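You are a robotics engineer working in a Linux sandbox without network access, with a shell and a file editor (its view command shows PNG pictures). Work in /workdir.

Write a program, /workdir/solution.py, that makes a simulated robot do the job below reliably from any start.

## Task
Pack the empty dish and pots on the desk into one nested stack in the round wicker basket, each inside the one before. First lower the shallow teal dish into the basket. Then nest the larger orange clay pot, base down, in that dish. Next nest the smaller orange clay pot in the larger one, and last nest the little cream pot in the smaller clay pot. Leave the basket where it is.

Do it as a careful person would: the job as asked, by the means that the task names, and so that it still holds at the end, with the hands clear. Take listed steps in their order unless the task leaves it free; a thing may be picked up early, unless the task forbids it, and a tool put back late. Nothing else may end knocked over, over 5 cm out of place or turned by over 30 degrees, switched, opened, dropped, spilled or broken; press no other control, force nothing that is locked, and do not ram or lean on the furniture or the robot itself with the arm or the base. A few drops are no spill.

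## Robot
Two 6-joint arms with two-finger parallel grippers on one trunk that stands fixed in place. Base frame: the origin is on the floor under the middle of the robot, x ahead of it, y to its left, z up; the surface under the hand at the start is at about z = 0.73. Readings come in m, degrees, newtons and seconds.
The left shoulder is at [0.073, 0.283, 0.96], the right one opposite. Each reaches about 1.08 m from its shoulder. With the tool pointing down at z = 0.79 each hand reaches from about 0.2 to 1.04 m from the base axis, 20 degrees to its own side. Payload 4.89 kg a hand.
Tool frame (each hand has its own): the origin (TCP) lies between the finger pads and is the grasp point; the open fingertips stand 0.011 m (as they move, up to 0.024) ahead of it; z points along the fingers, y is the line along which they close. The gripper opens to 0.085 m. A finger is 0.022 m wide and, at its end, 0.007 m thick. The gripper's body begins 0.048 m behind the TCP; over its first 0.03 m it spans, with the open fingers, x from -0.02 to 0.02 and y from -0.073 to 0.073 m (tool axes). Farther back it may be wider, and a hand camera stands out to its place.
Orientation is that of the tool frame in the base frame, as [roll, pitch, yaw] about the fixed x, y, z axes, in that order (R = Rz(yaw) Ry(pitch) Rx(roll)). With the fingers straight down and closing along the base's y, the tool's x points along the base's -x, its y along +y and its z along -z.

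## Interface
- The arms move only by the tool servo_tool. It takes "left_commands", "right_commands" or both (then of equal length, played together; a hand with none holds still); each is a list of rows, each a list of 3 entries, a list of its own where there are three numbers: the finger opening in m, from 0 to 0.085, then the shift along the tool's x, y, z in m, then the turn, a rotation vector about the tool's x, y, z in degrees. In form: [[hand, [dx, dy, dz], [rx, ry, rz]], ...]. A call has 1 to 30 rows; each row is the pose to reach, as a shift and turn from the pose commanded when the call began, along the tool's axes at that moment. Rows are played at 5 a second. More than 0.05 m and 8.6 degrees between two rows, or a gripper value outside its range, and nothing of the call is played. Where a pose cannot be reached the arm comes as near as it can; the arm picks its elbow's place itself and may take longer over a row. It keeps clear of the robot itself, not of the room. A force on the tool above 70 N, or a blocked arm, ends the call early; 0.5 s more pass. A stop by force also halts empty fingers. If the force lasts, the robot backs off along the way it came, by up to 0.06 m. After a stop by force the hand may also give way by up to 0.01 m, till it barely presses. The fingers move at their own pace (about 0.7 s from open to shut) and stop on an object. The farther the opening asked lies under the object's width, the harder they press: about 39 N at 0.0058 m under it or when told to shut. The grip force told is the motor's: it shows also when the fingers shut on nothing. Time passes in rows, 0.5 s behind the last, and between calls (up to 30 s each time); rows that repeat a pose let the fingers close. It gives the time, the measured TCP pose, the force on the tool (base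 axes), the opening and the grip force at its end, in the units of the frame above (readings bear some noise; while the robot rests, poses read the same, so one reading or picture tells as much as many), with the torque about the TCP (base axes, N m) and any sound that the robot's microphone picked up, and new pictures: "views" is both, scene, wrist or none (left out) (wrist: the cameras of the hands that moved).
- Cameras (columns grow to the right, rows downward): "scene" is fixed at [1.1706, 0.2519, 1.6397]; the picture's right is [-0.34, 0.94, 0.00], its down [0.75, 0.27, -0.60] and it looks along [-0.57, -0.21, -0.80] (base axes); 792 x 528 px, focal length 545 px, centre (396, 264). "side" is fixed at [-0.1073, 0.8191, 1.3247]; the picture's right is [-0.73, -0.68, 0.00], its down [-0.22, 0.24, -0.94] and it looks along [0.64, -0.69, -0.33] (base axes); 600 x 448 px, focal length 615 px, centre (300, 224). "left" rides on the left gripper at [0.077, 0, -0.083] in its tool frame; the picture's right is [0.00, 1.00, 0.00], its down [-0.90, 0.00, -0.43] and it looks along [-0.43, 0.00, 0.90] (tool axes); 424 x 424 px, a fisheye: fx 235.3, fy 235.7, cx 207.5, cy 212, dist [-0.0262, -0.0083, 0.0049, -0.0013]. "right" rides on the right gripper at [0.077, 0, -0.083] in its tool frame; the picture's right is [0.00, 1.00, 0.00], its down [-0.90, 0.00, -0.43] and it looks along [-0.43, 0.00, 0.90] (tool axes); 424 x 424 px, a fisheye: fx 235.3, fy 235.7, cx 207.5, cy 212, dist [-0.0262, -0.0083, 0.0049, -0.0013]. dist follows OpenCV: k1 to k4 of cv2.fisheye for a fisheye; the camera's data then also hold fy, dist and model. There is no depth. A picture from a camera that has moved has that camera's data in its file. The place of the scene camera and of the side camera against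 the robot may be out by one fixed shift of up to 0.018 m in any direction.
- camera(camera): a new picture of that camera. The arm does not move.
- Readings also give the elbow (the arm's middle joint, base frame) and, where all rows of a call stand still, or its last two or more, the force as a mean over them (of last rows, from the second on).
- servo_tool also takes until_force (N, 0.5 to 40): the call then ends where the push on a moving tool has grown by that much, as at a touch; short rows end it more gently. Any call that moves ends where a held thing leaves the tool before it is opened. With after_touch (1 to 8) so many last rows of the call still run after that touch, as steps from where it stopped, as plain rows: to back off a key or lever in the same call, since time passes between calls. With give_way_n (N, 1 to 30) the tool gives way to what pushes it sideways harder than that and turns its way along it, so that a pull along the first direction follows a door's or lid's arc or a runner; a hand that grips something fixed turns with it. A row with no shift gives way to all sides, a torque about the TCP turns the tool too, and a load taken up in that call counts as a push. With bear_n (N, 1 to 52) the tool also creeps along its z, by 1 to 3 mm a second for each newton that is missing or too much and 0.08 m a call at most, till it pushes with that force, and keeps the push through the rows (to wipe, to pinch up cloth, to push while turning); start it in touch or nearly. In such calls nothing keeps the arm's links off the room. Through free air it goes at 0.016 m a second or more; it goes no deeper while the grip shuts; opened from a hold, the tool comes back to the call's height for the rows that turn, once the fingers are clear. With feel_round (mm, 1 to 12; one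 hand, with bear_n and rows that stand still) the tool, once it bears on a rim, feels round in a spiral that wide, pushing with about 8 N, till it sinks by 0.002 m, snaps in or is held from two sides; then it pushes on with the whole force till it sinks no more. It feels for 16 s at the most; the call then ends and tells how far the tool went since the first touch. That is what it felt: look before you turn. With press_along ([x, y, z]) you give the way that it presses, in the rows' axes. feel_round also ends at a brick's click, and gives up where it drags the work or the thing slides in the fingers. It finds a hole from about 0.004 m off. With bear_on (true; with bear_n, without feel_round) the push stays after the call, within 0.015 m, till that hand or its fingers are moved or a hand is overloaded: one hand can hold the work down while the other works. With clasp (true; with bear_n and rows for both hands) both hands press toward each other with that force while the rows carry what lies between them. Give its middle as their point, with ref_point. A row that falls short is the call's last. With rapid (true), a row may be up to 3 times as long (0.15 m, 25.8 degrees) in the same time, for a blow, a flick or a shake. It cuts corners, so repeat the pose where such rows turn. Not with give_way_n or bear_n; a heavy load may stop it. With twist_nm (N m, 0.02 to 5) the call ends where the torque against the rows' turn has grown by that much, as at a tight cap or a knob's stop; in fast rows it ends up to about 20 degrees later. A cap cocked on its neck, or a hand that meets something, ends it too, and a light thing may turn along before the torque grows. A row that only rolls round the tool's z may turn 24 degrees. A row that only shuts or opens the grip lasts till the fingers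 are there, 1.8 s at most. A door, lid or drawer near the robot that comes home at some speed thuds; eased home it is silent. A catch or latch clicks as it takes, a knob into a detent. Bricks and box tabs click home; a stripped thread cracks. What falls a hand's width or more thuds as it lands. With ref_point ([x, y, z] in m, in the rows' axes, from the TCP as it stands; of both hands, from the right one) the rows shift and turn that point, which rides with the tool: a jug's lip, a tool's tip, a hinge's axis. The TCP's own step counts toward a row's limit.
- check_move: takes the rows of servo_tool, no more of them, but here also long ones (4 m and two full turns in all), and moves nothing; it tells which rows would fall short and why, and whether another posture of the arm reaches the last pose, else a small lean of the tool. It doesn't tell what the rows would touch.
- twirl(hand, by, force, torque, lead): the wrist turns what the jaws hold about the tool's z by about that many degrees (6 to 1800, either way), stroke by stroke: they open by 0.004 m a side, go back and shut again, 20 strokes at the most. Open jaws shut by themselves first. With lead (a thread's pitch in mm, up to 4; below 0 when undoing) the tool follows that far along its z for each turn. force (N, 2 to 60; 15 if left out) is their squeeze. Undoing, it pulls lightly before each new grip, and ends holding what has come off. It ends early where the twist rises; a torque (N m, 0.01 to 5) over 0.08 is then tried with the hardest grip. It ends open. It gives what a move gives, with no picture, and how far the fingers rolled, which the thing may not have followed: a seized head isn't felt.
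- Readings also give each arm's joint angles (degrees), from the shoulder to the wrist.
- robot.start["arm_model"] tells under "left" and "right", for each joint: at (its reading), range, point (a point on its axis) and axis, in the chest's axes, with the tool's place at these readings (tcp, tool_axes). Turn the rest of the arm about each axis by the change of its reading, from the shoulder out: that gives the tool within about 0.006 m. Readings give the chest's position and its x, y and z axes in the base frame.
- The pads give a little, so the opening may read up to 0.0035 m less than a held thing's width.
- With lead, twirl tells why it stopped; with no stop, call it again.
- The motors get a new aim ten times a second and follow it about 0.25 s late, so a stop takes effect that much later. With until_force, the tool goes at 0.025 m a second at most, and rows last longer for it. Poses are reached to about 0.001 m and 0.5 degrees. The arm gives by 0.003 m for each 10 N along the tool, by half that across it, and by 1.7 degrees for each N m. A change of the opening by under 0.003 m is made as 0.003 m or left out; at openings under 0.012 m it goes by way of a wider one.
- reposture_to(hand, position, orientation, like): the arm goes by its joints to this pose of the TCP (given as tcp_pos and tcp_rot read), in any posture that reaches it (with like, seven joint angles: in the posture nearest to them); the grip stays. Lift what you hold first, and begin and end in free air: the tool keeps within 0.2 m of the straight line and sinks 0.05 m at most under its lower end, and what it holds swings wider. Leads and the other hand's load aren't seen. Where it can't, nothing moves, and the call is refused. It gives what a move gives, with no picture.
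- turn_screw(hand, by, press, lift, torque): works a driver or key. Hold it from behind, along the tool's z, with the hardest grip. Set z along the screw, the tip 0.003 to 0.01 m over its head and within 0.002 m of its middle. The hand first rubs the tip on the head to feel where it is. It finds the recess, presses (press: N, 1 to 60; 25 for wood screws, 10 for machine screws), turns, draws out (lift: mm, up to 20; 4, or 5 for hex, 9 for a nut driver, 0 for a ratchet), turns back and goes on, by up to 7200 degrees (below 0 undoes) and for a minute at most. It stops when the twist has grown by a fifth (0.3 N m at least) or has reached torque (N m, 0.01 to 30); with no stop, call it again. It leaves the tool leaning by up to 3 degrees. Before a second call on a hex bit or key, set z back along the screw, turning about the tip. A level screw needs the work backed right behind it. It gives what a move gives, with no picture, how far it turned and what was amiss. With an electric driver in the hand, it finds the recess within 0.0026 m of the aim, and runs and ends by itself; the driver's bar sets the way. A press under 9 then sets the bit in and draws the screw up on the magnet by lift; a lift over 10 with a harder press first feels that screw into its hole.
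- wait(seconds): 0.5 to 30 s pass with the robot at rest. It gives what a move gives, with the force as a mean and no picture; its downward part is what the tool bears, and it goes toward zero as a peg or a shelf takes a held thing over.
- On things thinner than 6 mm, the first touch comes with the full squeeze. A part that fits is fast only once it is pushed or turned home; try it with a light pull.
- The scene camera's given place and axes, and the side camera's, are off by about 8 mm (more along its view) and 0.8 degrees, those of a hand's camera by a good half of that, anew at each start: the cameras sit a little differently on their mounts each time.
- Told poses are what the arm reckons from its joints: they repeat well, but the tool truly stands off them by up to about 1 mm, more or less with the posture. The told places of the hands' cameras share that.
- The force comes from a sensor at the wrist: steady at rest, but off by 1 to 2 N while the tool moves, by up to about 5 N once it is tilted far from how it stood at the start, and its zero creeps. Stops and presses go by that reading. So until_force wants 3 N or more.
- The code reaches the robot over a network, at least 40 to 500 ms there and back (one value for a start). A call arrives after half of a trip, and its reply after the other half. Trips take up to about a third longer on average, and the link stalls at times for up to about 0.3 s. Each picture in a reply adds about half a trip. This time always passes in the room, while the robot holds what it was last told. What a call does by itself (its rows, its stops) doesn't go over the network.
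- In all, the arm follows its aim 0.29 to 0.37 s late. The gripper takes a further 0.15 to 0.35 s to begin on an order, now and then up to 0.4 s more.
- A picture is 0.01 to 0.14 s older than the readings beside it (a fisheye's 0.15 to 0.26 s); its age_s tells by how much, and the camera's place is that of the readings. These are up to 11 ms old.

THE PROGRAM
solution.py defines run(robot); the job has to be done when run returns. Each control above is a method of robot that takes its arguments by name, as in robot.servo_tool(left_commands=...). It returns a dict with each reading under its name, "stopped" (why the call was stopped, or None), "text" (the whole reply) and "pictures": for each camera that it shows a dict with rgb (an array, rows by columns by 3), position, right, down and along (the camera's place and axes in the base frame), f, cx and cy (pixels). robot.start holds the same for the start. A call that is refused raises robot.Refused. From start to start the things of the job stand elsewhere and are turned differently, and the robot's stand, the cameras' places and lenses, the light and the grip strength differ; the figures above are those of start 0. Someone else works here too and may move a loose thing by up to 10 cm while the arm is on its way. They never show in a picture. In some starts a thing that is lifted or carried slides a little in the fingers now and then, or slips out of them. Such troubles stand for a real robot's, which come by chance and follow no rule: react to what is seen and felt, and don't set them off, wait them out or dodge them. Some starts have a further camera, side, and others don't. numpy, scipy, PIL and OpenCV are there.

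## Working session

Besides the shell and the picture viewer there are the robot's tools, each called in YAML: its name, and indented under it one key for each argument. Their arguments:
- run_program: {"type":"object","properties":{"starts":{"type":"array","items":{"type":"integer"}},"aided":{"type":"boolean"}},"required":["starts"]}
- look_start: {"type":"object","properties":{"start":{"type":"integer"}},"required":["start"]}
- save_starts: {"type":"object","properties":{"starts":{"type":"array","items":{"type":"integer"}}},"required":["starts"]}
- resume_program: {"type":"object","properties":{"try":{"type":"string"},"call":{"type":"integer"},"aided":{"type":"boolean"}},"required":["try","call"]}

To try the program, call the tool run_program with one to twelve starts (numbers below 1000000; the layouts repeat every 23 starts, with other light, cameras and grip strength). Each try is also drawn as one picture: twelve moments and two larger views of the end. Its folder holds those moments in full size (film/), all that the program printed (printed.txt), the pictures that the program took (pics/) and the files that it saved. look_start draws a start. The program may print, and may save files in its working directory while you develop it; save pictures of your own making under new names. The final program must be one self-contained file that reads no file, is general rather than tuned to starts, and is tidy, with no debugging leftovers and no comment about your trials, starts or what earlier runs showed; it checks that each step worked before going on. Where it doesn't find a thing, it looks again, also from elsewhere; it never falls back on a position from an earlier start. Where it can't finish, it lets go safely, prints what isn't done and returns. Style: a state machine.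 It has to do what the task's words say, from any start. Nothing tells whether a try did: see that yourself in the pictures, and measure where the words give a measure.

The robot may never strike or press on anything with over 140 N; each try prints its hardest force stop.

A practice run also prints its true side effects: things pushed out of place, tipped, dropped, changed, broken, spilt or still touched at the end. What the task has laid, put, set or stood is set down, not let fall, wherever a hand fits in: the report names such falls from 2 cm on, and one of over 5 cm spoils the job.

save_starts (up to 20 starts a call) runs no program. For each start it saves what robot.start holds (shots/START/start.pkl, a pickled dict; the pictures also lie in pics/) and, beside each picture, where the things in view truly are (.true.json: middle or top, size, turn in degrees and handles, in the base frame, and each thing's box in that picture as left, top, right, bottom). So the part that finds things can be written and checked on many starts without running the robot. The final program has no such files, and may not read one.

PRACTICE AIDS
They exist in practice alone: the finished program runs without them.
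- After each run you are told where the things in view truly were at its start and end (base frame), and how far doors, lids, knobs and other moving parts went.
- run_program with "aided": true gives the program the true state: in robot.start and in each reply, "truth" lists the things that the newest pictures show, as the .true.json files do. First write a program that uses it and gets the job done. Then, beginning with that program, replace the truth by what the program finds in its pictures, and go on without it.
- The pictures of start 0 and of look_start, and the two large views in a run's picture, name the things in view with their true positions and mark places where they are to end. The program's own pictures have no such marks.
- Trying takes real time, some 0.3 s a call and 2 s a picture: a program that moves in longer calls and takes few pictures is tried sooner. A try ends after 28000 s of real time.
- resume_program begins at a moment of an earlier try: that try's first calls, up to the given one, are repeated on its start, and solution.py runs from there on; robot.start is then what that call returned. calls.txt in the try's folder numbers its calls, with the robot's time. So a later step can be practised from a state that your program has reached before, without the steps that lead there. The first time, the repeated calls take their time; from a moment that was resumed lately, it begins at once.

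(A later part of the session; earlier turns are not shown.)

run_program:
  starts: [1,4,22]
  aided: true

```text
start 1: the program ran to its end; ended at 184 s after 87 calls; force stops 0; side effects: none; picture: runs/012_start1/film.png
truly, at the start (base frame, m): sorting dish middle [0.789, 0.41, 0.748], turned 59.0 degrees; wicker pot middle [0.903, -0.078, 0.766], turned 175.0 degrees; clay flower pot middle [0.66, -0.18, 0.781], turned -90.0 degrees; clay flower pot middle [0.713, 0.175, 0.771], turned -7.0 degrees; brush pot middle [0.629, 0.062, 0.765], turned -18.0 degrees; printer copy key middle [0.907, 0.374, 0.922], slid to -0.0 (shut 0.0, open 0.002); printer power key middle [0.907, 0.41, 0.922], slid to -0.0 (shut 0.0, open 0.002); printer scan key middle [0.907, 0.338, 0.922], slid to -0.0 (shut 0.0, open 0.002); printer output flap middle [0.886, 0.535, 0.814], turned to 0.0 degrees (shut 0.0, open 90.0); ink hatch middle [0.996, 0.365, 0.936], turned to -0.0 degrees (shut 0.0, open 95.0); pencil case middle [0.66, -0.39, 0.759]
truly, at the end (base frame, m): sorting dish middle [0.909, -0.083, 0.753], turned 42.0 degrees; wicker pot middle [0.908, -0.082, 0.766], turned 175.0 degrees; clay flower pot middle [0.909, -0.083, 0.801], turned -80.0 degrees; clay flower pot middle [0.908, -0.085, 0.807], turned -42.0 degrees; brush pot middle [0.908, -0.084, 0.808], turned -36.0 degrees; pencil case middle [0.66, -0.39, 0.759]
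truly, parts that move: printer copy key slides from 0 (shut) to 2 (open) mm: -0 at the start, -0 to -0 on the way, -0 at the end; printer power key slides from 0 (shut) to 2 (open) mm: -0 at the start, -0 to -0 on the way, -0 at the end; printer scan key slides from 0 (shut) to 2 (open) mm: -0 at the start, -0 to -0 on the way, -0 at the end; printer output flap turns from 0 (shut) to 90 (open) degrees: 0 at the start, 0 to 0 on the way, 0 at the end; ink hatch turns from 0 (shut) to 95 (open) degrees: -0 at the start, -0 to -0 on the way, -0 at the end; keyboard space key slides from 0 (shut) to 2 (open) mm: -0 at the start, -0 to -0 on the way, -0 at the end; keyboard save key slides from 0 (shut) to 2 (open) mm: -0 at the start, -0 to -0 on the way, -0 at the end; keyboard z key slides from 0 (shut) to 2 (open) mm: -0 at the start, -0 to -0 on the way, -0 at the end
54 118.6 check    L [0.909, -0.083, 0.801] t1 err[0, 0, -1] t0 q1.00/0.88 | D [0.909, -0.083, 0.753] t0 err[1, -1, -2] t0 w27.8 f[-1, -2, 0] 
 54 118.6 plan      w27.8 f[-1, -2, 0] right cost 0.28 side 1 tooltilt 10 roll 1 hosts 3
 58 124.3 approach S [0.713, 0.175, 0.771] t0 err[0, 0, 0] t0 q1.00/0.87 w27.8 f[0, -1, 0] 
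 60 129.0 grip     S [0.712, 0.172, 0.771] t0 err[1, 3, 0] t0 w8.9 f[-1, -1, 1] 
 62 130.9 lift     S [0.713, 0.17, 0.794] t3 err[0, 1, 0] t3 q0.98/0.76 w8.5 f[-1, -1, -3] 
 63 136.2 carry    S [0.91, -0.083, 0.91] t1 err[0, 0, 0] t0 w8.5 f[0, 0, -2] 
 65 137.7 aim      S [0.909, -0.082, 0.91] t1 err[0, -1, 1] t0 q0.95/0.32 | L [0.909, -0.083, 0.801] t1 err[0, 0, -1] t0 q0.96/0.65 w8.5 f[0, 0, -2] 
 66 141.8 lower    S [0.911, -0.082, 0.827] t1 err[0, -1, 1] t0 | L [0.909, -0.083, 0.801] t1 err[0, 0, -1] t0 w8.5 f[0, 0, -2] dz 31.7
 69 148.0 release  S [0.908, -0.085, 0.807] t3 err[3, 2, 21] t0 | L [0.909, -0.083, 0.801] t1 err[0, 0, -1] t0 w15.9 f[0, -1, -1] 
 70 148.0 check    S [0.908, -0.085, 0.807] t3 err[2, 0, -2] t2 q1.00/1.00 | L [0.909, -0.083, 0.801] t1 err[1, -1, -1] t0 q1.00/1.00 w15.9 f[0, -1, -1] 
 70 148.0 plan      w15.9 f[0, -1, -1] right cost 0.81 side 1 tooltilt 18 roll -0 hosts 4
 74 154.5 approach C [0.629, 0.062, 0.765] t0 err[-1, 0, 0] t0 q0.99/1.00 w78.1 f[0, -1, -1] 
 76 159.1 grip     C [0.629, 0.062, 0.765] t0 err[-1, 0, 0] t0 w51.1 f[1, -2, 0] 
 78 161.1 lift     C [0.629, 0.062, 0.79] t0 err[-1, -2, 1] t1 q1.00/0.68 w51.1 f[0, -1, -2] 
 79 166.4 carry    C [0.911, -0.083, 0.902] t2 err[-1, -2, 2] t2 w51.1 f[1, 0, -3] 
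 81 167.8 aim      C [0.911, -0.084, 0.903] t2 err[-1, -1, 2] t2 q1.00/0.68 | S [0.908, -0.085, 0.807] t3 err[2, 1, -2] t2 q1.00/0.72 w51.1 f[1, -1, -3] 
 82 171.8 lower    C [0.912, -0.084, 0.827] t2 err[-2, 0, 2] t2 | S [0.908, -0.085, 0.807] t3 err[2, 1, -2] t2 w51.1 f[0, -1, -3] dz 22.1
 85 177.8 release  C [0.908, -0.084, 0.808] t3 err[2, 0, 21] t2 | S [0.908, -0.085, 0.807] t3 err[2, 1, -2] t2 w57.0 f[0, 0, -1] 
 86 177.8 check    C [0.908, -0.084, 0.808] t3 err[-1, -1, 2] t3 q1.00/1.00 | S [0.908, -0.085, 0.807] t3 err[2, 1, -2] t2 w57.0 f[0, 0, -1] 
 87 183.9 finish   B [0.908, -0.082, 0.766] t0 err[-2, -4, -1] t0 | D [0.909, -0.083, 0.753] t0 err[1, -1, -2] t0 | L [0.909, -0.083, 0.801] t1 err[1, 0, -1] t0 | S [0.908, -0.085, 0.807] t3 err[2, 1, -2] t2 | C [0.908, -0.084, 0.808] t3 err[-1, -1, 2] t3 w84.7 f[0, 0, -1] 
All are nested in the basket.

start 4: the program ran to its end; ended at 210 s after 95 calls; force stops 0; side effects: none; picture: runs/012_start4/film.png
truly, at the start (base frame, m): sorting dish middle [1.011, 0.158, 0.748], turned -120.0 degrees; wicker pot middle [0.889, -0.051, 0.766], turned -170.0 degrees; clay flower pot middle [0.726, -0.222, 0.781], turned -84.0 degrees; clay flower pot middle [0.726, 0.177, 0.771], turned 12.0 degrees; brush pot middle [0.692, 0.036, 0.765], turned -65.0 degrees; printer copy key middle [0.957, 0.324, 0.922], slid to -0.0 (shut 0.0, open 0.002); printer power key middle [0.957, 0.36, 0.922], slid to -0.0 (shut 0.0, open 0.002); printer scan key middle [0.957, 0.288, 0.922], slid to -0.0 (shut 0.0, open 0.002)
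truly, at the end (base frame, m): sorting dish middle [0.887, -0.051, 0.753], turned -104.0 degrees; wicker pot middle [0.887, -0.053, 0.766], turned -171.0 degrees; clay flower pot middle [0.887, -0.051, 0.801], turned -93.0 degrees; clay flower pot middle [0.888, -0.049, 0.808], turned -13.0 degrees; brush pot middle [0.887, -0.05, 0.809], turned -82.0 degrees; pencil case middle [0.71, -0.44, 0.759]
truly, parts that move: printer copy key slides from 0 (shut) to 2 (open) mm: -0 at the start, -0 to -0 on the way, -0 at the end; printer power key slides from 0 (shut) to 2 (open) mm: -0 at the start, -0 to -0 on the way, -0 at the end; printer scan key slides from 0 (shut) to 2 (open) mm: -0 at the start, -0 to -0 on the way, -0 at the end; ink hatch turns from 0 (shut) to 95 (open) degrees: -0 at the start, -0 to -0 on the way, -0 at the end; printer output flap turns from 0 (shut) to 90 (open) degrees: 0 at the start, 0 to 0 on the way, 0 at the end; keyboard print key slides from 0 (shut) to 2 (open) mm: -0 at the start, -0 to -0 on the way, -0 at the end; keyboard save key slides from 0 (shut) to 2 (open) mm: -0 at the start, -0 to -0 on the way, -0 at the end; keyboard space key slides from 0 (shut) to 2 (open) mm: -0 at the start, -0 to -0 on the way, -0 at the end
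 f[0, -1, -2] 
 63 146.1 aim      S [0.886, -0.051, 0.91] t0 err[1, 1, 1] t0 q0.97/0.34 | L [0.887, -0.051, 0.801] t1 err[0, 1, 0] t0 q0.98/0.64 w4.8 f[0, 0, -3] 
 64 150.5 lower    S [0.887, -0.051, 0.822] t1 err[0, 1, 2] t0 | L [0.887, -0.051, 0.801] t1 err[0, 1, 0] t0 w4.8 f[0, 0, -3] dz 26.9
 67 157.0 release  S [0.887, -0.05, 0.808] t1 err[0, 0, 16] t0 | L [0.887, -0.051, 0.801] t1 err[0, 1, 0] t0 w12.8 f[0, 0, -1] 
 68 157.0 check    S [0.887, -0.05, 0.808] t1 err[2, 0, -2] t2 q1.00/1.00 | L [0.887, -0.051, 0.801] t1 err[0, 0, 0] t0 q1.00/1.00 w12.8 f[0, 0, -1] 
 68 157.0 plan      w12.8 f[0, 0, -1] right cost 0.25 side 1 tooltilt 10 roll -4 hosts 4
 72 163.6 approach C [0.692, 0.036, 0.765] t0 err[0, 0, 0] t0 q0.97/1.00 w78.8 f[1, 0, 0] 
 74 168.5 grip     C [0.692, 0.036, 0.765] t0 err[0, 0, 0] t0 w51.2 f[0, 0, -1] 
    STOP stopped in row 6 (right hand): the held thing left the tool; the commanded pose is now the measured one
 75 170.4 lift     C [0.692, 0.037, 0.765] t0 err[0, -1, 25] t0 w38.0 f[0, 0, 0] 
cream pot: it is not in the fingers
 78 175.1 lost     C [0.692, 0.037, 0.765] t0 err[0, 0, 0] t0 q1.00/1.00 w77.9 f[0, 0, -1] 
 78 175.1 plan      w77.9 f[0, 0, -1] right cost 0.25 side 1 tooltilt 10 roll -4 hosts 4
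 82 179.2 approach C [0.692, 0.037, 0.765] t0 err[-1, 0, 0] t0 q0.99/1.00 w77.9 f[1, 0, 0] 
 84 184.2 grip     C [0.692, 0.037, 0.765] t0 err[-1, 0, 0] t0 w51.2 f[0, 0, 0] 
 86 186.2 lift     C [0.691, 0.037, 0.79] t0 err[-2, -3, 4] t2 q1.00/0.68 w51.2 f[-1, 0, -4] 
 87 191.2 carry    C [0.892, -0.047, 0.901] t3 err[-3, -3, 3] t2 w50.8 f[0, 0, -2] 
 89 192.9 aim      C [0.89, -0.047, 0.902] t2 err[-2, -2, 4] t2 q1.00/0.68 | S [0.887, -0.05, 0.808] t1 err[1, 1, -2] t2 q1.00/0.72 w50.8 f[0, 0, -3] 
 90 196.9 lower    C [0.89, -0.047, 0.827] t2 err[-2, -3, 4] t2 | S [0.888, -0.048, 0.808] t1 err[0, -1, -2] t2 w50.8 f[0, -1, -3] dz 23.4
 93 203.3 release  C [0.887, -0.05, 0.809] t1 err[1, 0, 22] t2 | S [0.888, -0.049, 0.808] t1 err[0, 0, -2] t2 w57.1 f[0, 0, -1] 
 94 203.3 check    C [0.887, -0.05, 0.809] t1 err[1, -1, 2] t2 q1.00/1.00 | S [0.888, -0.049, 0.808] t1 err[0, 0, -2] t2 w57.1 f[0, 0, -1] 
 95 209.9 finish   B [0.887, -0.053, 0.766] t0 err[-3, -2, -1] t0 | D [0.887, -0.051, 0.753] t0 err[1, 0, -2] t1 | L [0.887, -0.051, 0.801] t1 err[0, 1, 0] t0 | S [0.888, -0.049, 0.808] t1 err[0, 0, -2] t2 | C [0.887, -0.05, 0.809] t1 err[1, -1, 2] t2 w85.3 f[1, 1, -1] 
All are nested in the basket.

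start 22: the program ran to its end; ended at 215 s after 87 calls; force stops 0; side effects: none; picture: runs/012_start22/film.png
truly, at the start (base frame, m): sorting dish middle [0.738, 0.226, 0.748], turned -19.0 degrees; wicker pot middle [0.894, -0.099, 0.766], turned 80.0 degrees; clay flower pot middle [0.704, -0.168, 0.781], turned 28.0 degrees; clay flower pot middle [0.773, 0.375, 0.771], turned -163.0 degrees; brush pot middle [0.742, 0.064, 0.765], turned 144.0 degrees; printer power key middle [0.957, 0.36, 0.922], slid to -0.0 (shut 0.0, open 0.002); printer copy key middle [0.957, 0.324, 0.922], slid to -0.0 (shut 0.0, open 0.002); printer scan key middle [0.957, 0.288, 0.922], slid to -0.0 (shut 0.0, open 0.002); printer output flap middle [0.936, 0.485, 0.814], turned to 0.0 degrees (shut 0.0, open 90.0); pencil case middle [0.71, -0.44, 0.759]; ink hatch middle [1.046, 0.315, 0.936], turned to -0.0 degrees (shut 0.0, open 95.0)
truly, at the end (base frame, m): sorting dish middle [0.893, -0.096, 0.753], turned -35.0 degrees; wicker pot middle [0.892, -0.096, 0.766], turned 81.0 degrees; clay flower pot middle [0.893, -0.095, 0.801], turned 22.0 degrees; clay flower pot middle [0.893, -0.096, 0.808], turned 172.0 degrees; brush pot middle [0.893, -0.095, 0.809], turned 121.0 degrees; pencil case middle [0.71, -0.44, 0.759]
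truly, parts that move: printer power key slides from 0 (shut) to 2 (open) mm: -0 at the start, -0 to -0 on the way, -0 at the end; printer copy key slides from 0 (shut) to 2 (open) mm: -0 at the start, -0 to -0 on the way, -0 at the end; printer scan key slides from 0 (shut) to 2 (open) mm: -0 at the start, -0 to -0 on the way, -0 at the end; printer output flap turns from 0 (shut) to 90 (open) degrees: 0 at the start, 0 to 0 on the way, 0 at the end; ink hatch turns from 0 (shut) to 95 (open) degrees: -0 at the start, -0 to -0 on the way, -0 at the end; keyboard print key slides from 0 (shut) to 2 (open) mm: -0 at the start, -0 to -0 on the way, -0 at the end; keyboard save key slides from 0 (shut) to 2 (open) mm: -0 at the start, -0 to -0 on the way, -0 at the end; keyboard mail key slides from 0 (shut) to 2 (open) mm: -0 at the start, -0 to -0 on the way, -0 at the end
.5 f[-1, 0, 0] 
 52 125.5 check    L [0.893, -0.095, 0.801] t1 err[2, 0, -1] t1 q1.00/0.91 | D [0.892, -0.096, 0.753] t0 err[2, 1, -2] t0 w26.5 f[-1, 0, 0] 
 52 125.5 plan      w26.5 f[-1, 0, 0] left cost 1.69 side -1 tooltilt 26 roll 1 hosts 3
 57 139.3 approach S [0.773, 0.375, 0.771] t0 err[3, -1, 0] t0 q1.00/0.91 w26.0 f[0, 0, 0] 
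 59 144.4 grip     S [0.777, 0.378, 0.771] t0 err[-1, -4, 0] t0 w8.4 f[0, 1, 2] 
 61 146.5 lift     S [0.777, 0.378, 0.794] t2 err[3, 0, 1] t2 q1.00/0.77 w8.4 f[0, 0, -2] 
 62 153.6 carry    S [0.893, -0.094, 0.911] t1 err[2, -1, 1] t2 w8.4 f[0, -1, -2] 
 64 155.6 aim      S [0.893, -0.096, 0.91] t1 err[3, -1, 1] t1 q1.00/0.43 | L [0.893, -0.095, 0.801] t1 err[3, -1, -1] t1 q0.90/0.78 w8.4 f[0, 0, -2] 
 65 159.9 lower    S [0.894, -0.095, 0.828] t1 err[3, -2, 1] t2 | L [0.893, -0.095, 0.801] t1 err[3, -1, -1] t1 w8.4 f[0, 0, -2] dz 32.8
 68 167.0 release  S [0.892, -0.096, 0.808] t3 err[5, -1, 21] t2 | L [0.893, -0.095, 0.801] t2 err[3, -1, -1] t1 w16.8 f[0, 0, 0] 
 69 167.0 check    S [0.892, -0.096, 0.808] t3 err[5, -2, -1] t4 q1.00/1.00 | L [0.893, -0.095, 0.801] t2 err[4, -1, 0] t1 q0.91/1.00 w16.8 f[0, 0, 0] 
 69 167.0 plan      w16.8 f[0, 0, 0] right cost 0.26 side 1 tooltilt 10 roll -4 hosts 4
 74 182.8 approach C [0.742, 0.064, 0.765] t0 err[0, 0, 0] t0 q0.93/1.00 w78.0 f[0, 0, 0] 
 76 188.3 grip     C [0.742, 0.064, 0.765] t0 err[0, 0, 0] t0 w50.4 f[-1, 0, 1] 
 78 190.4 lift     C [0.742, 0.064, 0.79] t0 err[-1, -2, 3] t2 q1.00/0.64 w50.4 f[0, 0, -3] 
 79 195.6 carry    C [0.899, -0.098, 0.902] t3 err[-2, -1, 3] t4 w50.4 f[0, 0, -3] 
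 81 197.5 aim      C [0.893, -0.097, 0.904] t5 err[1, 1, 1] t4 q1.00/0.68 | S [0.892, -0.096, 0.808] t3 err[2, 0, -1] t4 q0.98/0.75 w50.4 f[0, 0, -2] 
 82 201.7 lower    C [0.893, -0.096, 0.827] t5 err[1, 0, 0] t4 | S [0.892, -0.096, 0.808] t3 err[2, 0, -1] t4 w50.4 f[0, 0, -2] dz 19.4
 85 208.4 release  C [0.893, -0.095, 0.809] t2 err[1, -1, 18] t4 | S [0.893, -0.096, 0.808] t2 err[1, 0, -1] t4 w57.3 f[0, 0, 0] 
 86 208.4 check    C [0.893, -0.095, 0.809] t2 err[0, 0, 3] t3 q1.00/1.00 | S [0.893, -0.096, 0.808] t2 err[1, -1, -1] t4 w57.3 f[0, 0, 0] 
 87 214.8 finish   B [0.892, -0.096, 0.766] t0 err[-2, -2, -1] t0 | D [0.893, -0.096, 0.753] t0 err[1, 1, -2] t0 | L [0.893, -0.095, 0.801] t2 err[2, 1, -1] t1 | S [0.893, -0.096, 0.808] t2 err[1, -1, -1] t4 | C [0.893, -0.095, 0.809] t2 err[0, 0, 3] t3 w85.3 f[0, 0, 0] 
All are nested in the basket.
```

```bash
cd /workdir && head -33 runs/012_start4/printed.txt | cut -c1-190 | tail -n +2; echo; head -19 runs/012_start1/printed.txt | cut -c1-190 | tail -n +2;  echo; head -19 runs/012_start22/printed.txt | cut -c1-190 | tail -n +2
```

```text
 19  44.6 plan      w85.3 f[0, 0, 0] left cost 0.93 side 1 tooltilt 35 roll 35 hosts 1
 23  61.9 approach D [1.011, 0.158, 0.748] t0 err[3, -1, 0] t0 q0.87/0.88 w26.0 f[1, 1, -1] 
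 25  67.1 grip     D [1.013, 0.158, 0.749] t1 err[1, -1, -1] t0 w5.3 f[0, 0, -1] 
 27  69.1 lift     D [1.013, 0.158, 0.774] t1 err[3, -1, -2] t1 q0.97/0.75 w5.3 f[0, 1, -3] 
 28  74.1 carry    D [0.883, -0.056, 0.852] t30 err[2, -1, 0] t28 w3.2 f[0, 0, -2] 
 30  75.8 aim      D [0.888, -0.054, 0.855] t28 err[3, -2, -3] t28 q0.96/0.74 | B [0.889, -0.051, 0.766] t0 err[4, -1, -1] t0 q0.66/0.70 w3.2 f[0, 0, -2] 
 31  80.3 lower    D [0.888, -0.055, 0.767] t28 err[3, -1, -2] t28 | B [0.889, -0.051, 0.766] t0 err[4, -1, -1] t0 w3.2 f[0, 0, 0] dz -3.6
 34  86.7 release  D [0.887, -0.052, 0.753] t0 err[4, -4, 12] t28 | B [0.887, -0.053, 0.766] t0 err[6, 1, -1] t0 w12.0 f[0, 0, -1] 
 35  86.7 check    D [0.887, -0.052, 0.753] t0 err[3, -1, -2] t1 q1.00/0.96 | B [0.887, -0.053, 0.766] t0 err[3, 0, -1] t0 q0.97/1.00 w12.0 f[0, 0, -1] 
 35  86.7 plan      w12.0 f[0, 0, -1] right cost 0.02 side 1 tooltilt 15 roll -5 hosts 2
 40 100.5 approach L [0.726, -0.222, 0.781] t0 err[1, 1, 0] t0 q0.99/0.87 w35.7 f[0, 0, -1] 
 42 106.0 grip     L [0.726, -0.221, 0.782] t1 err[1, 0, -1] t0 w13.7 f[1, 0, -1] 
 44 108.0 lift     L [0.726, -0.222, 0.804] t3 err[1, 0, 1] t3 q0.96/0.76 w13.2 f[1, 0, -4] 
 45 112.8 carry    L [0.888, -0.052, 0.871] t1 err[1, -1, 0] t0 w13.2 f[0, -1, -4] 
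 47 114.6 aim      L [0.888, -0.052, 0.869] t1 err[1, -1, 1] t0 q0.96/0.76 | D [0.887, -0.052, 0.753] t0 err[1, 0, -2] t1 q1.00/0.56 w13.2 f[1, 0, -4] 
 48 118.6 lower    L [0.887, -0.051, 0.801] t1 err[1, -1, 2] t0 | D [0.887, -0.051, 0.753] t0 err[1, -1, -2] t1 w13.2 f[0, 0, -3] dz 5.0
 51 125.0 release  L [0.887, -0.051, 0.801] t1 err[1, -1, 2] t0 | D [0.887, -0.051, 0.753] t0 err[1, -1, -2] t1 w31.5 f[1, 0, -2] 
 52 125.0 check    L [0.887, -0.051, 0.801] t1 err[1, 0, 0] t0 q1.00/0.91 | D [0.887, -0.051, 0.753] t0 err[2, -1, -2] t1 w31.5 f[1, 0, -2] 
 52 125.0 plan      w31.5 f[1, 0, -2] right cost 0.25 side 1 tooltilt 10 roll 0 hosts 3
 56 131.8 approach S [0.726, 0.177, 0.771] t0 err[0, 1, 0] t0 q1.00/0.87 w25.6 f[0, 0, 0] 
 58 136.9 grip     S [0.73, 0.177, 0.771] t0 err[-4, 1, 0] t0 w4.8 f[0, 1, 0] 
 60 138.9 lift     S [0.731, 0.174, 0.794] t3 err[1, 1, 0] t3 q0.99/0.76 w4.4 f[1, 0, -3] 
 61 144.3 carry    S [0.888, -0.052, 0.907] t2 err[0, 1, 4] t0 w4.8 f[0, -1, -2] 
 63 146.1 aim      S [0.886, -0.051, 0.91] t0 err[1, 1, 1] t0 q0.97/0.34 | L [0.887, -0.051, 0.801] t1 err[0, 1, 0] t0 q0.98/0.64 w4.8 f[0, 0, -3] 
 64 150.5 lower    S [0.887, -0.051, 0.822] t1 err[0, 1, 2] t0 | L [0.887, -0.051, 0.801] t1 err[0, 1, 0] t0 w4.8 f[0, 0, -3] dz 26.9
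 67 157.0 release  S [0.887, -0.05, 0.808] t1 err[0, 0, 16] t0 | L [0.887, -0.051, 0.801] t1 err[0, 1, 0] t0 w12.8 f[0, 0, -1] 
 68 157.0 check    S [0.887, -0.05, 0.808] t1 err[2, 0, -2] t2 q1.00/1.00 | L [0.887, -0.051, 0.801] t1 err[0, 0, 0] t0 q1.00/1.00 w12.8 f[0, 0, -1] 
 68 157.0 plan      w12.8 f[0, 0, -1] right cost 0.25 side 1 tooltilt 10 roll -4 hosts 4
 72 163.6 approach C [0.692, 0.036, 0.765] t0 err[0, 0, 0] t0 q0.97/1.00 w78.8 f[1, 0, 0] 
 74 168.5 grip     C [0.692, 0.036, 0.765] t0 err[0, 0, 0] t0 w51.2 f[0, 0, -1] 
    STOP stopped in row 6 (right hand): the held thing left the tool; the commanded pose is now the measured one
 75 170.4 lift     C [0.692, 0.037, 0.765] t0 err[0, -1, 25] t0 w38.0 f[0, 0, 0] 

 19  42.1 plan      w85.1 f[0, -1, 0] left cost 1.25 side -1 tooltilt 35 roll -5 hosts 1
 23  55.2 approach D [0.789, 0.41, 0.748] t0 err[0, -2, 0] t0 q0.75/0.89 w25.9 f[-1, 0, 0] 
 25  60.1 grip     D [0.789, 0.41, 0.749] t1 err[0, -2, -1] t0 w4.8 f[0, 0, 0] 
 27  62.0 lift     D [0.789, 0.41, 0.774] t2 err[1, -2, -1] t2 q0.95/0.75 w4.8 f[0, 0, -2] 
 28  68.7 carry    D [0.901, -0.074, 0.854] t28 err[1, -1, -2] t28 w4.8 f[1, 0, -2] 
 30  70.2 aim      D [0.912, -0.079, 0.853] t29 err[0, -1, -1] t28 q0.95/0.75 | B [0.903, -0.078, 0.766] t0 err[9, -7, -1] t0 q0.69/0.67 w4.8 f[0, 0, -2] 
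 32  71.7 aim      D [0.91, -0.078, 0.854] t29 err[0, -1, -2] t28 q0.94/0.75 | B [0.903, -0.078, 0.766] t0 err[7, -6, -1] t0 q0.82/0.71 w4.8 f[1, -1, -2] 
 33  76.3 lower    D [0.911, -0.079, 0.768] t28 err[0, -2, -2] t28 | B [0.91, -0.083, 0.766] t0 err[0, -1, -1] t0 w3.3 f[1, 0, 0] dz -1.9
 36  82.5 release  D [0.909, -0.083, 0.753] t0 err[2, 2, 13] t28 | B [0.908, -0.082, 0.766] t0 err[2, -2, -1] t0 w11.8 f[1, 0, -1] 
 37  82.5 check    D [0.909, -0.083, 0.753] t0 err[1, -2, -2] t0 q1.00/1.00 | B [0.908, -0.082, 0.766] t0 err[1, -1, -1] t0 q0.88/1.00 w11.8 f[1, 0, -1] 
 37  82.5 plan      w11.8 f[1, 0, -1] right cost 0.02 side 1 tooltilt 15 roll 9 hosts 2
 42  95.3 approach L [0.66, -0.18, 0.781] t0 err[0, 0, 0] t0 q1.00/0.89 w36.3 f[-1, -1, 0] 
 44 100.0 grip     L [0.654, -0.18, 0.782] t0 err[6, 0, -1] t0 w10.7 f[0, -1, 0] 
 46 101.9 lift     L [0.653, -0.183, 0.802] t6 err[1, 0, 0] t5 q0.97/0.77 w10.0 f[-1, -2, -3] 
 47 106.8 carry    L [0.909, -0.086, 0.87] t1 err[1, 0, 0] t0 w10.0 f[0, -2, -3] 
 49 108.4 aim      L [0.908, -0.083, 0.87] t1 err[0, -1, 1] t0 q0.97/0.77 | D [0.909, -0.083, 0.753] t0 err[0, -1, -2] t0 q1.00/0.56 w10.0 f[-1, -1, -3] 
 50 112.2 lower    L [0.909, -0.083, 0.801] t1 err[1, 0, 0] t0 | D [0.909, -0.083, 0.753] t0 err[0, -1, -2] t0 w10.0 f[-1, -1, -2] dz 2.3
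 53 118.6 release  L [0.909, -0.083, 0.801] t1 err[1, 0, 0] t0 | D [0.909, -0.083, 0.753] t0 err[0, -1, -2] t0 w27.8 f[-1, -2, 0] 

 19  46.7 plan      w85.3 f[1, 0, 0] right cost 0.14 side -1 tooltilt 30 roll -28 hosts 1
 24  66.1 approach D [0.738, 0.226, 0.748] t0 err[0, 1, 0] t0 q0.87/0.88 w26.0 f[0, 0, 1] 
 26  71.6 grip     D [0.738, 0.226, 0.749] t1 err[0, 1, -1] t0 w5.6 f[1, -1, 2] 
 28  73.8 lift     D [0.738, 0.226, 0.773] t1 err[7, 1, -4] t1 q0.84/0.73 w5.6 f[0, 0, -1] 
 29  79.9 carry    D [0.885, -0.097, 0.857] t27 err[4, 0, -6] t28 w5.6 f[0, 0, -1] 
 31  81.9 aim      D [0.886, -0.097, 0.855] t30 err[0, 0, -3] t28 q0.98/0.72 | B [0.894, -0.099, 0.766] t0 err[-4, -1, -1] t0 q0.95/0.54 w5.6 f[0, 0, -1] 
 32  86.8 lower    D [0.887, -0.098, 0.768] t29 err[0, 1, -2] t28 | B [0.894, -0.099, 0.766] t0 err[-4, -1, -1] t0 w5.6 f[0, 1, -1] dz -2.6
 35  93.5 release  D [0.892, -0.096, 0.753] t0 err[-5, -1, 13] t28 | B [0.892, -0.096, 0.766] t0 err[-2, -4, -1] t0 w14.8 f[0, 0, 0] 
 36  93.5 check    D [0.892, -0.096, 0.753] t0 err[2, 1, -2] t0 q1.00/1.00 | B [0.892, -0.096, 0.766] t0 err[1, -1, -1] t0 q0.89/0.83 w14.8 f[0, 0, 0] 
 36  93.5 plan      w14.8 f[0, 0, 0] right cost 0.00 side 1 tooltilt 15 roll -0 hosts 2
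 40 100.4 approach L [0.704, -0.168, 0.781] t0 err[2, 1, 0] t0 q1.00/0.88 w36.0 f[0, 0, 0] 
 42 105.7 grip     L [0.708, -0.167, 0.782] t1 err[-2, 0, -1] t0 w8.8 f[-1, 1, 1] 
 44 107.8 lift     L [0.708, -0.169, 0.804] t2 err[1, 1, 1] t1 q0.95/0.77 w8.8 f[0, 0, -4] 
 45 112.6 carry    L [0.892, -0.096, 0.871] t0 err[2, 1, 0] t0 w8.8 f[-1, 0, -3] 
 47 114.6 aim      L [0.892, -0.096, 0.87] t1 err[1, -1, 1] t0 q0.95/0.77 | D [0.892, -0.096, 0.753] t0 err[2, 0, -2] t0 q1.00/0.57 w8.8 f[-2, 0, -2] 
 48 118.7 lower    L [0.893, -0.095, 0.801] t1 err[1, -1, 2] t0 | D [0.892, -0.096, 0.753] t0 err[2, 0, -2] t0 w8.8 f[-1, 0, -1] dz 4.3
 51 125.5 release  L [0.893, -0.095, 0.801] t1 err[1, -1, 2] t0 | D [0.892, -0.096, 0.753] t0 err[2, 0, -2] t0 w26.5 f[-1, 0, 0] 
 52 125.5 check    L [0.893, -0.095, 0.801] t1 err[2, 0, -1] t1 q1.00/0.91 | D [0.892, -0.096, 0.753] t0 err[2, 1, -2] t0 w26.5 f[-1, 0, 0] 
```

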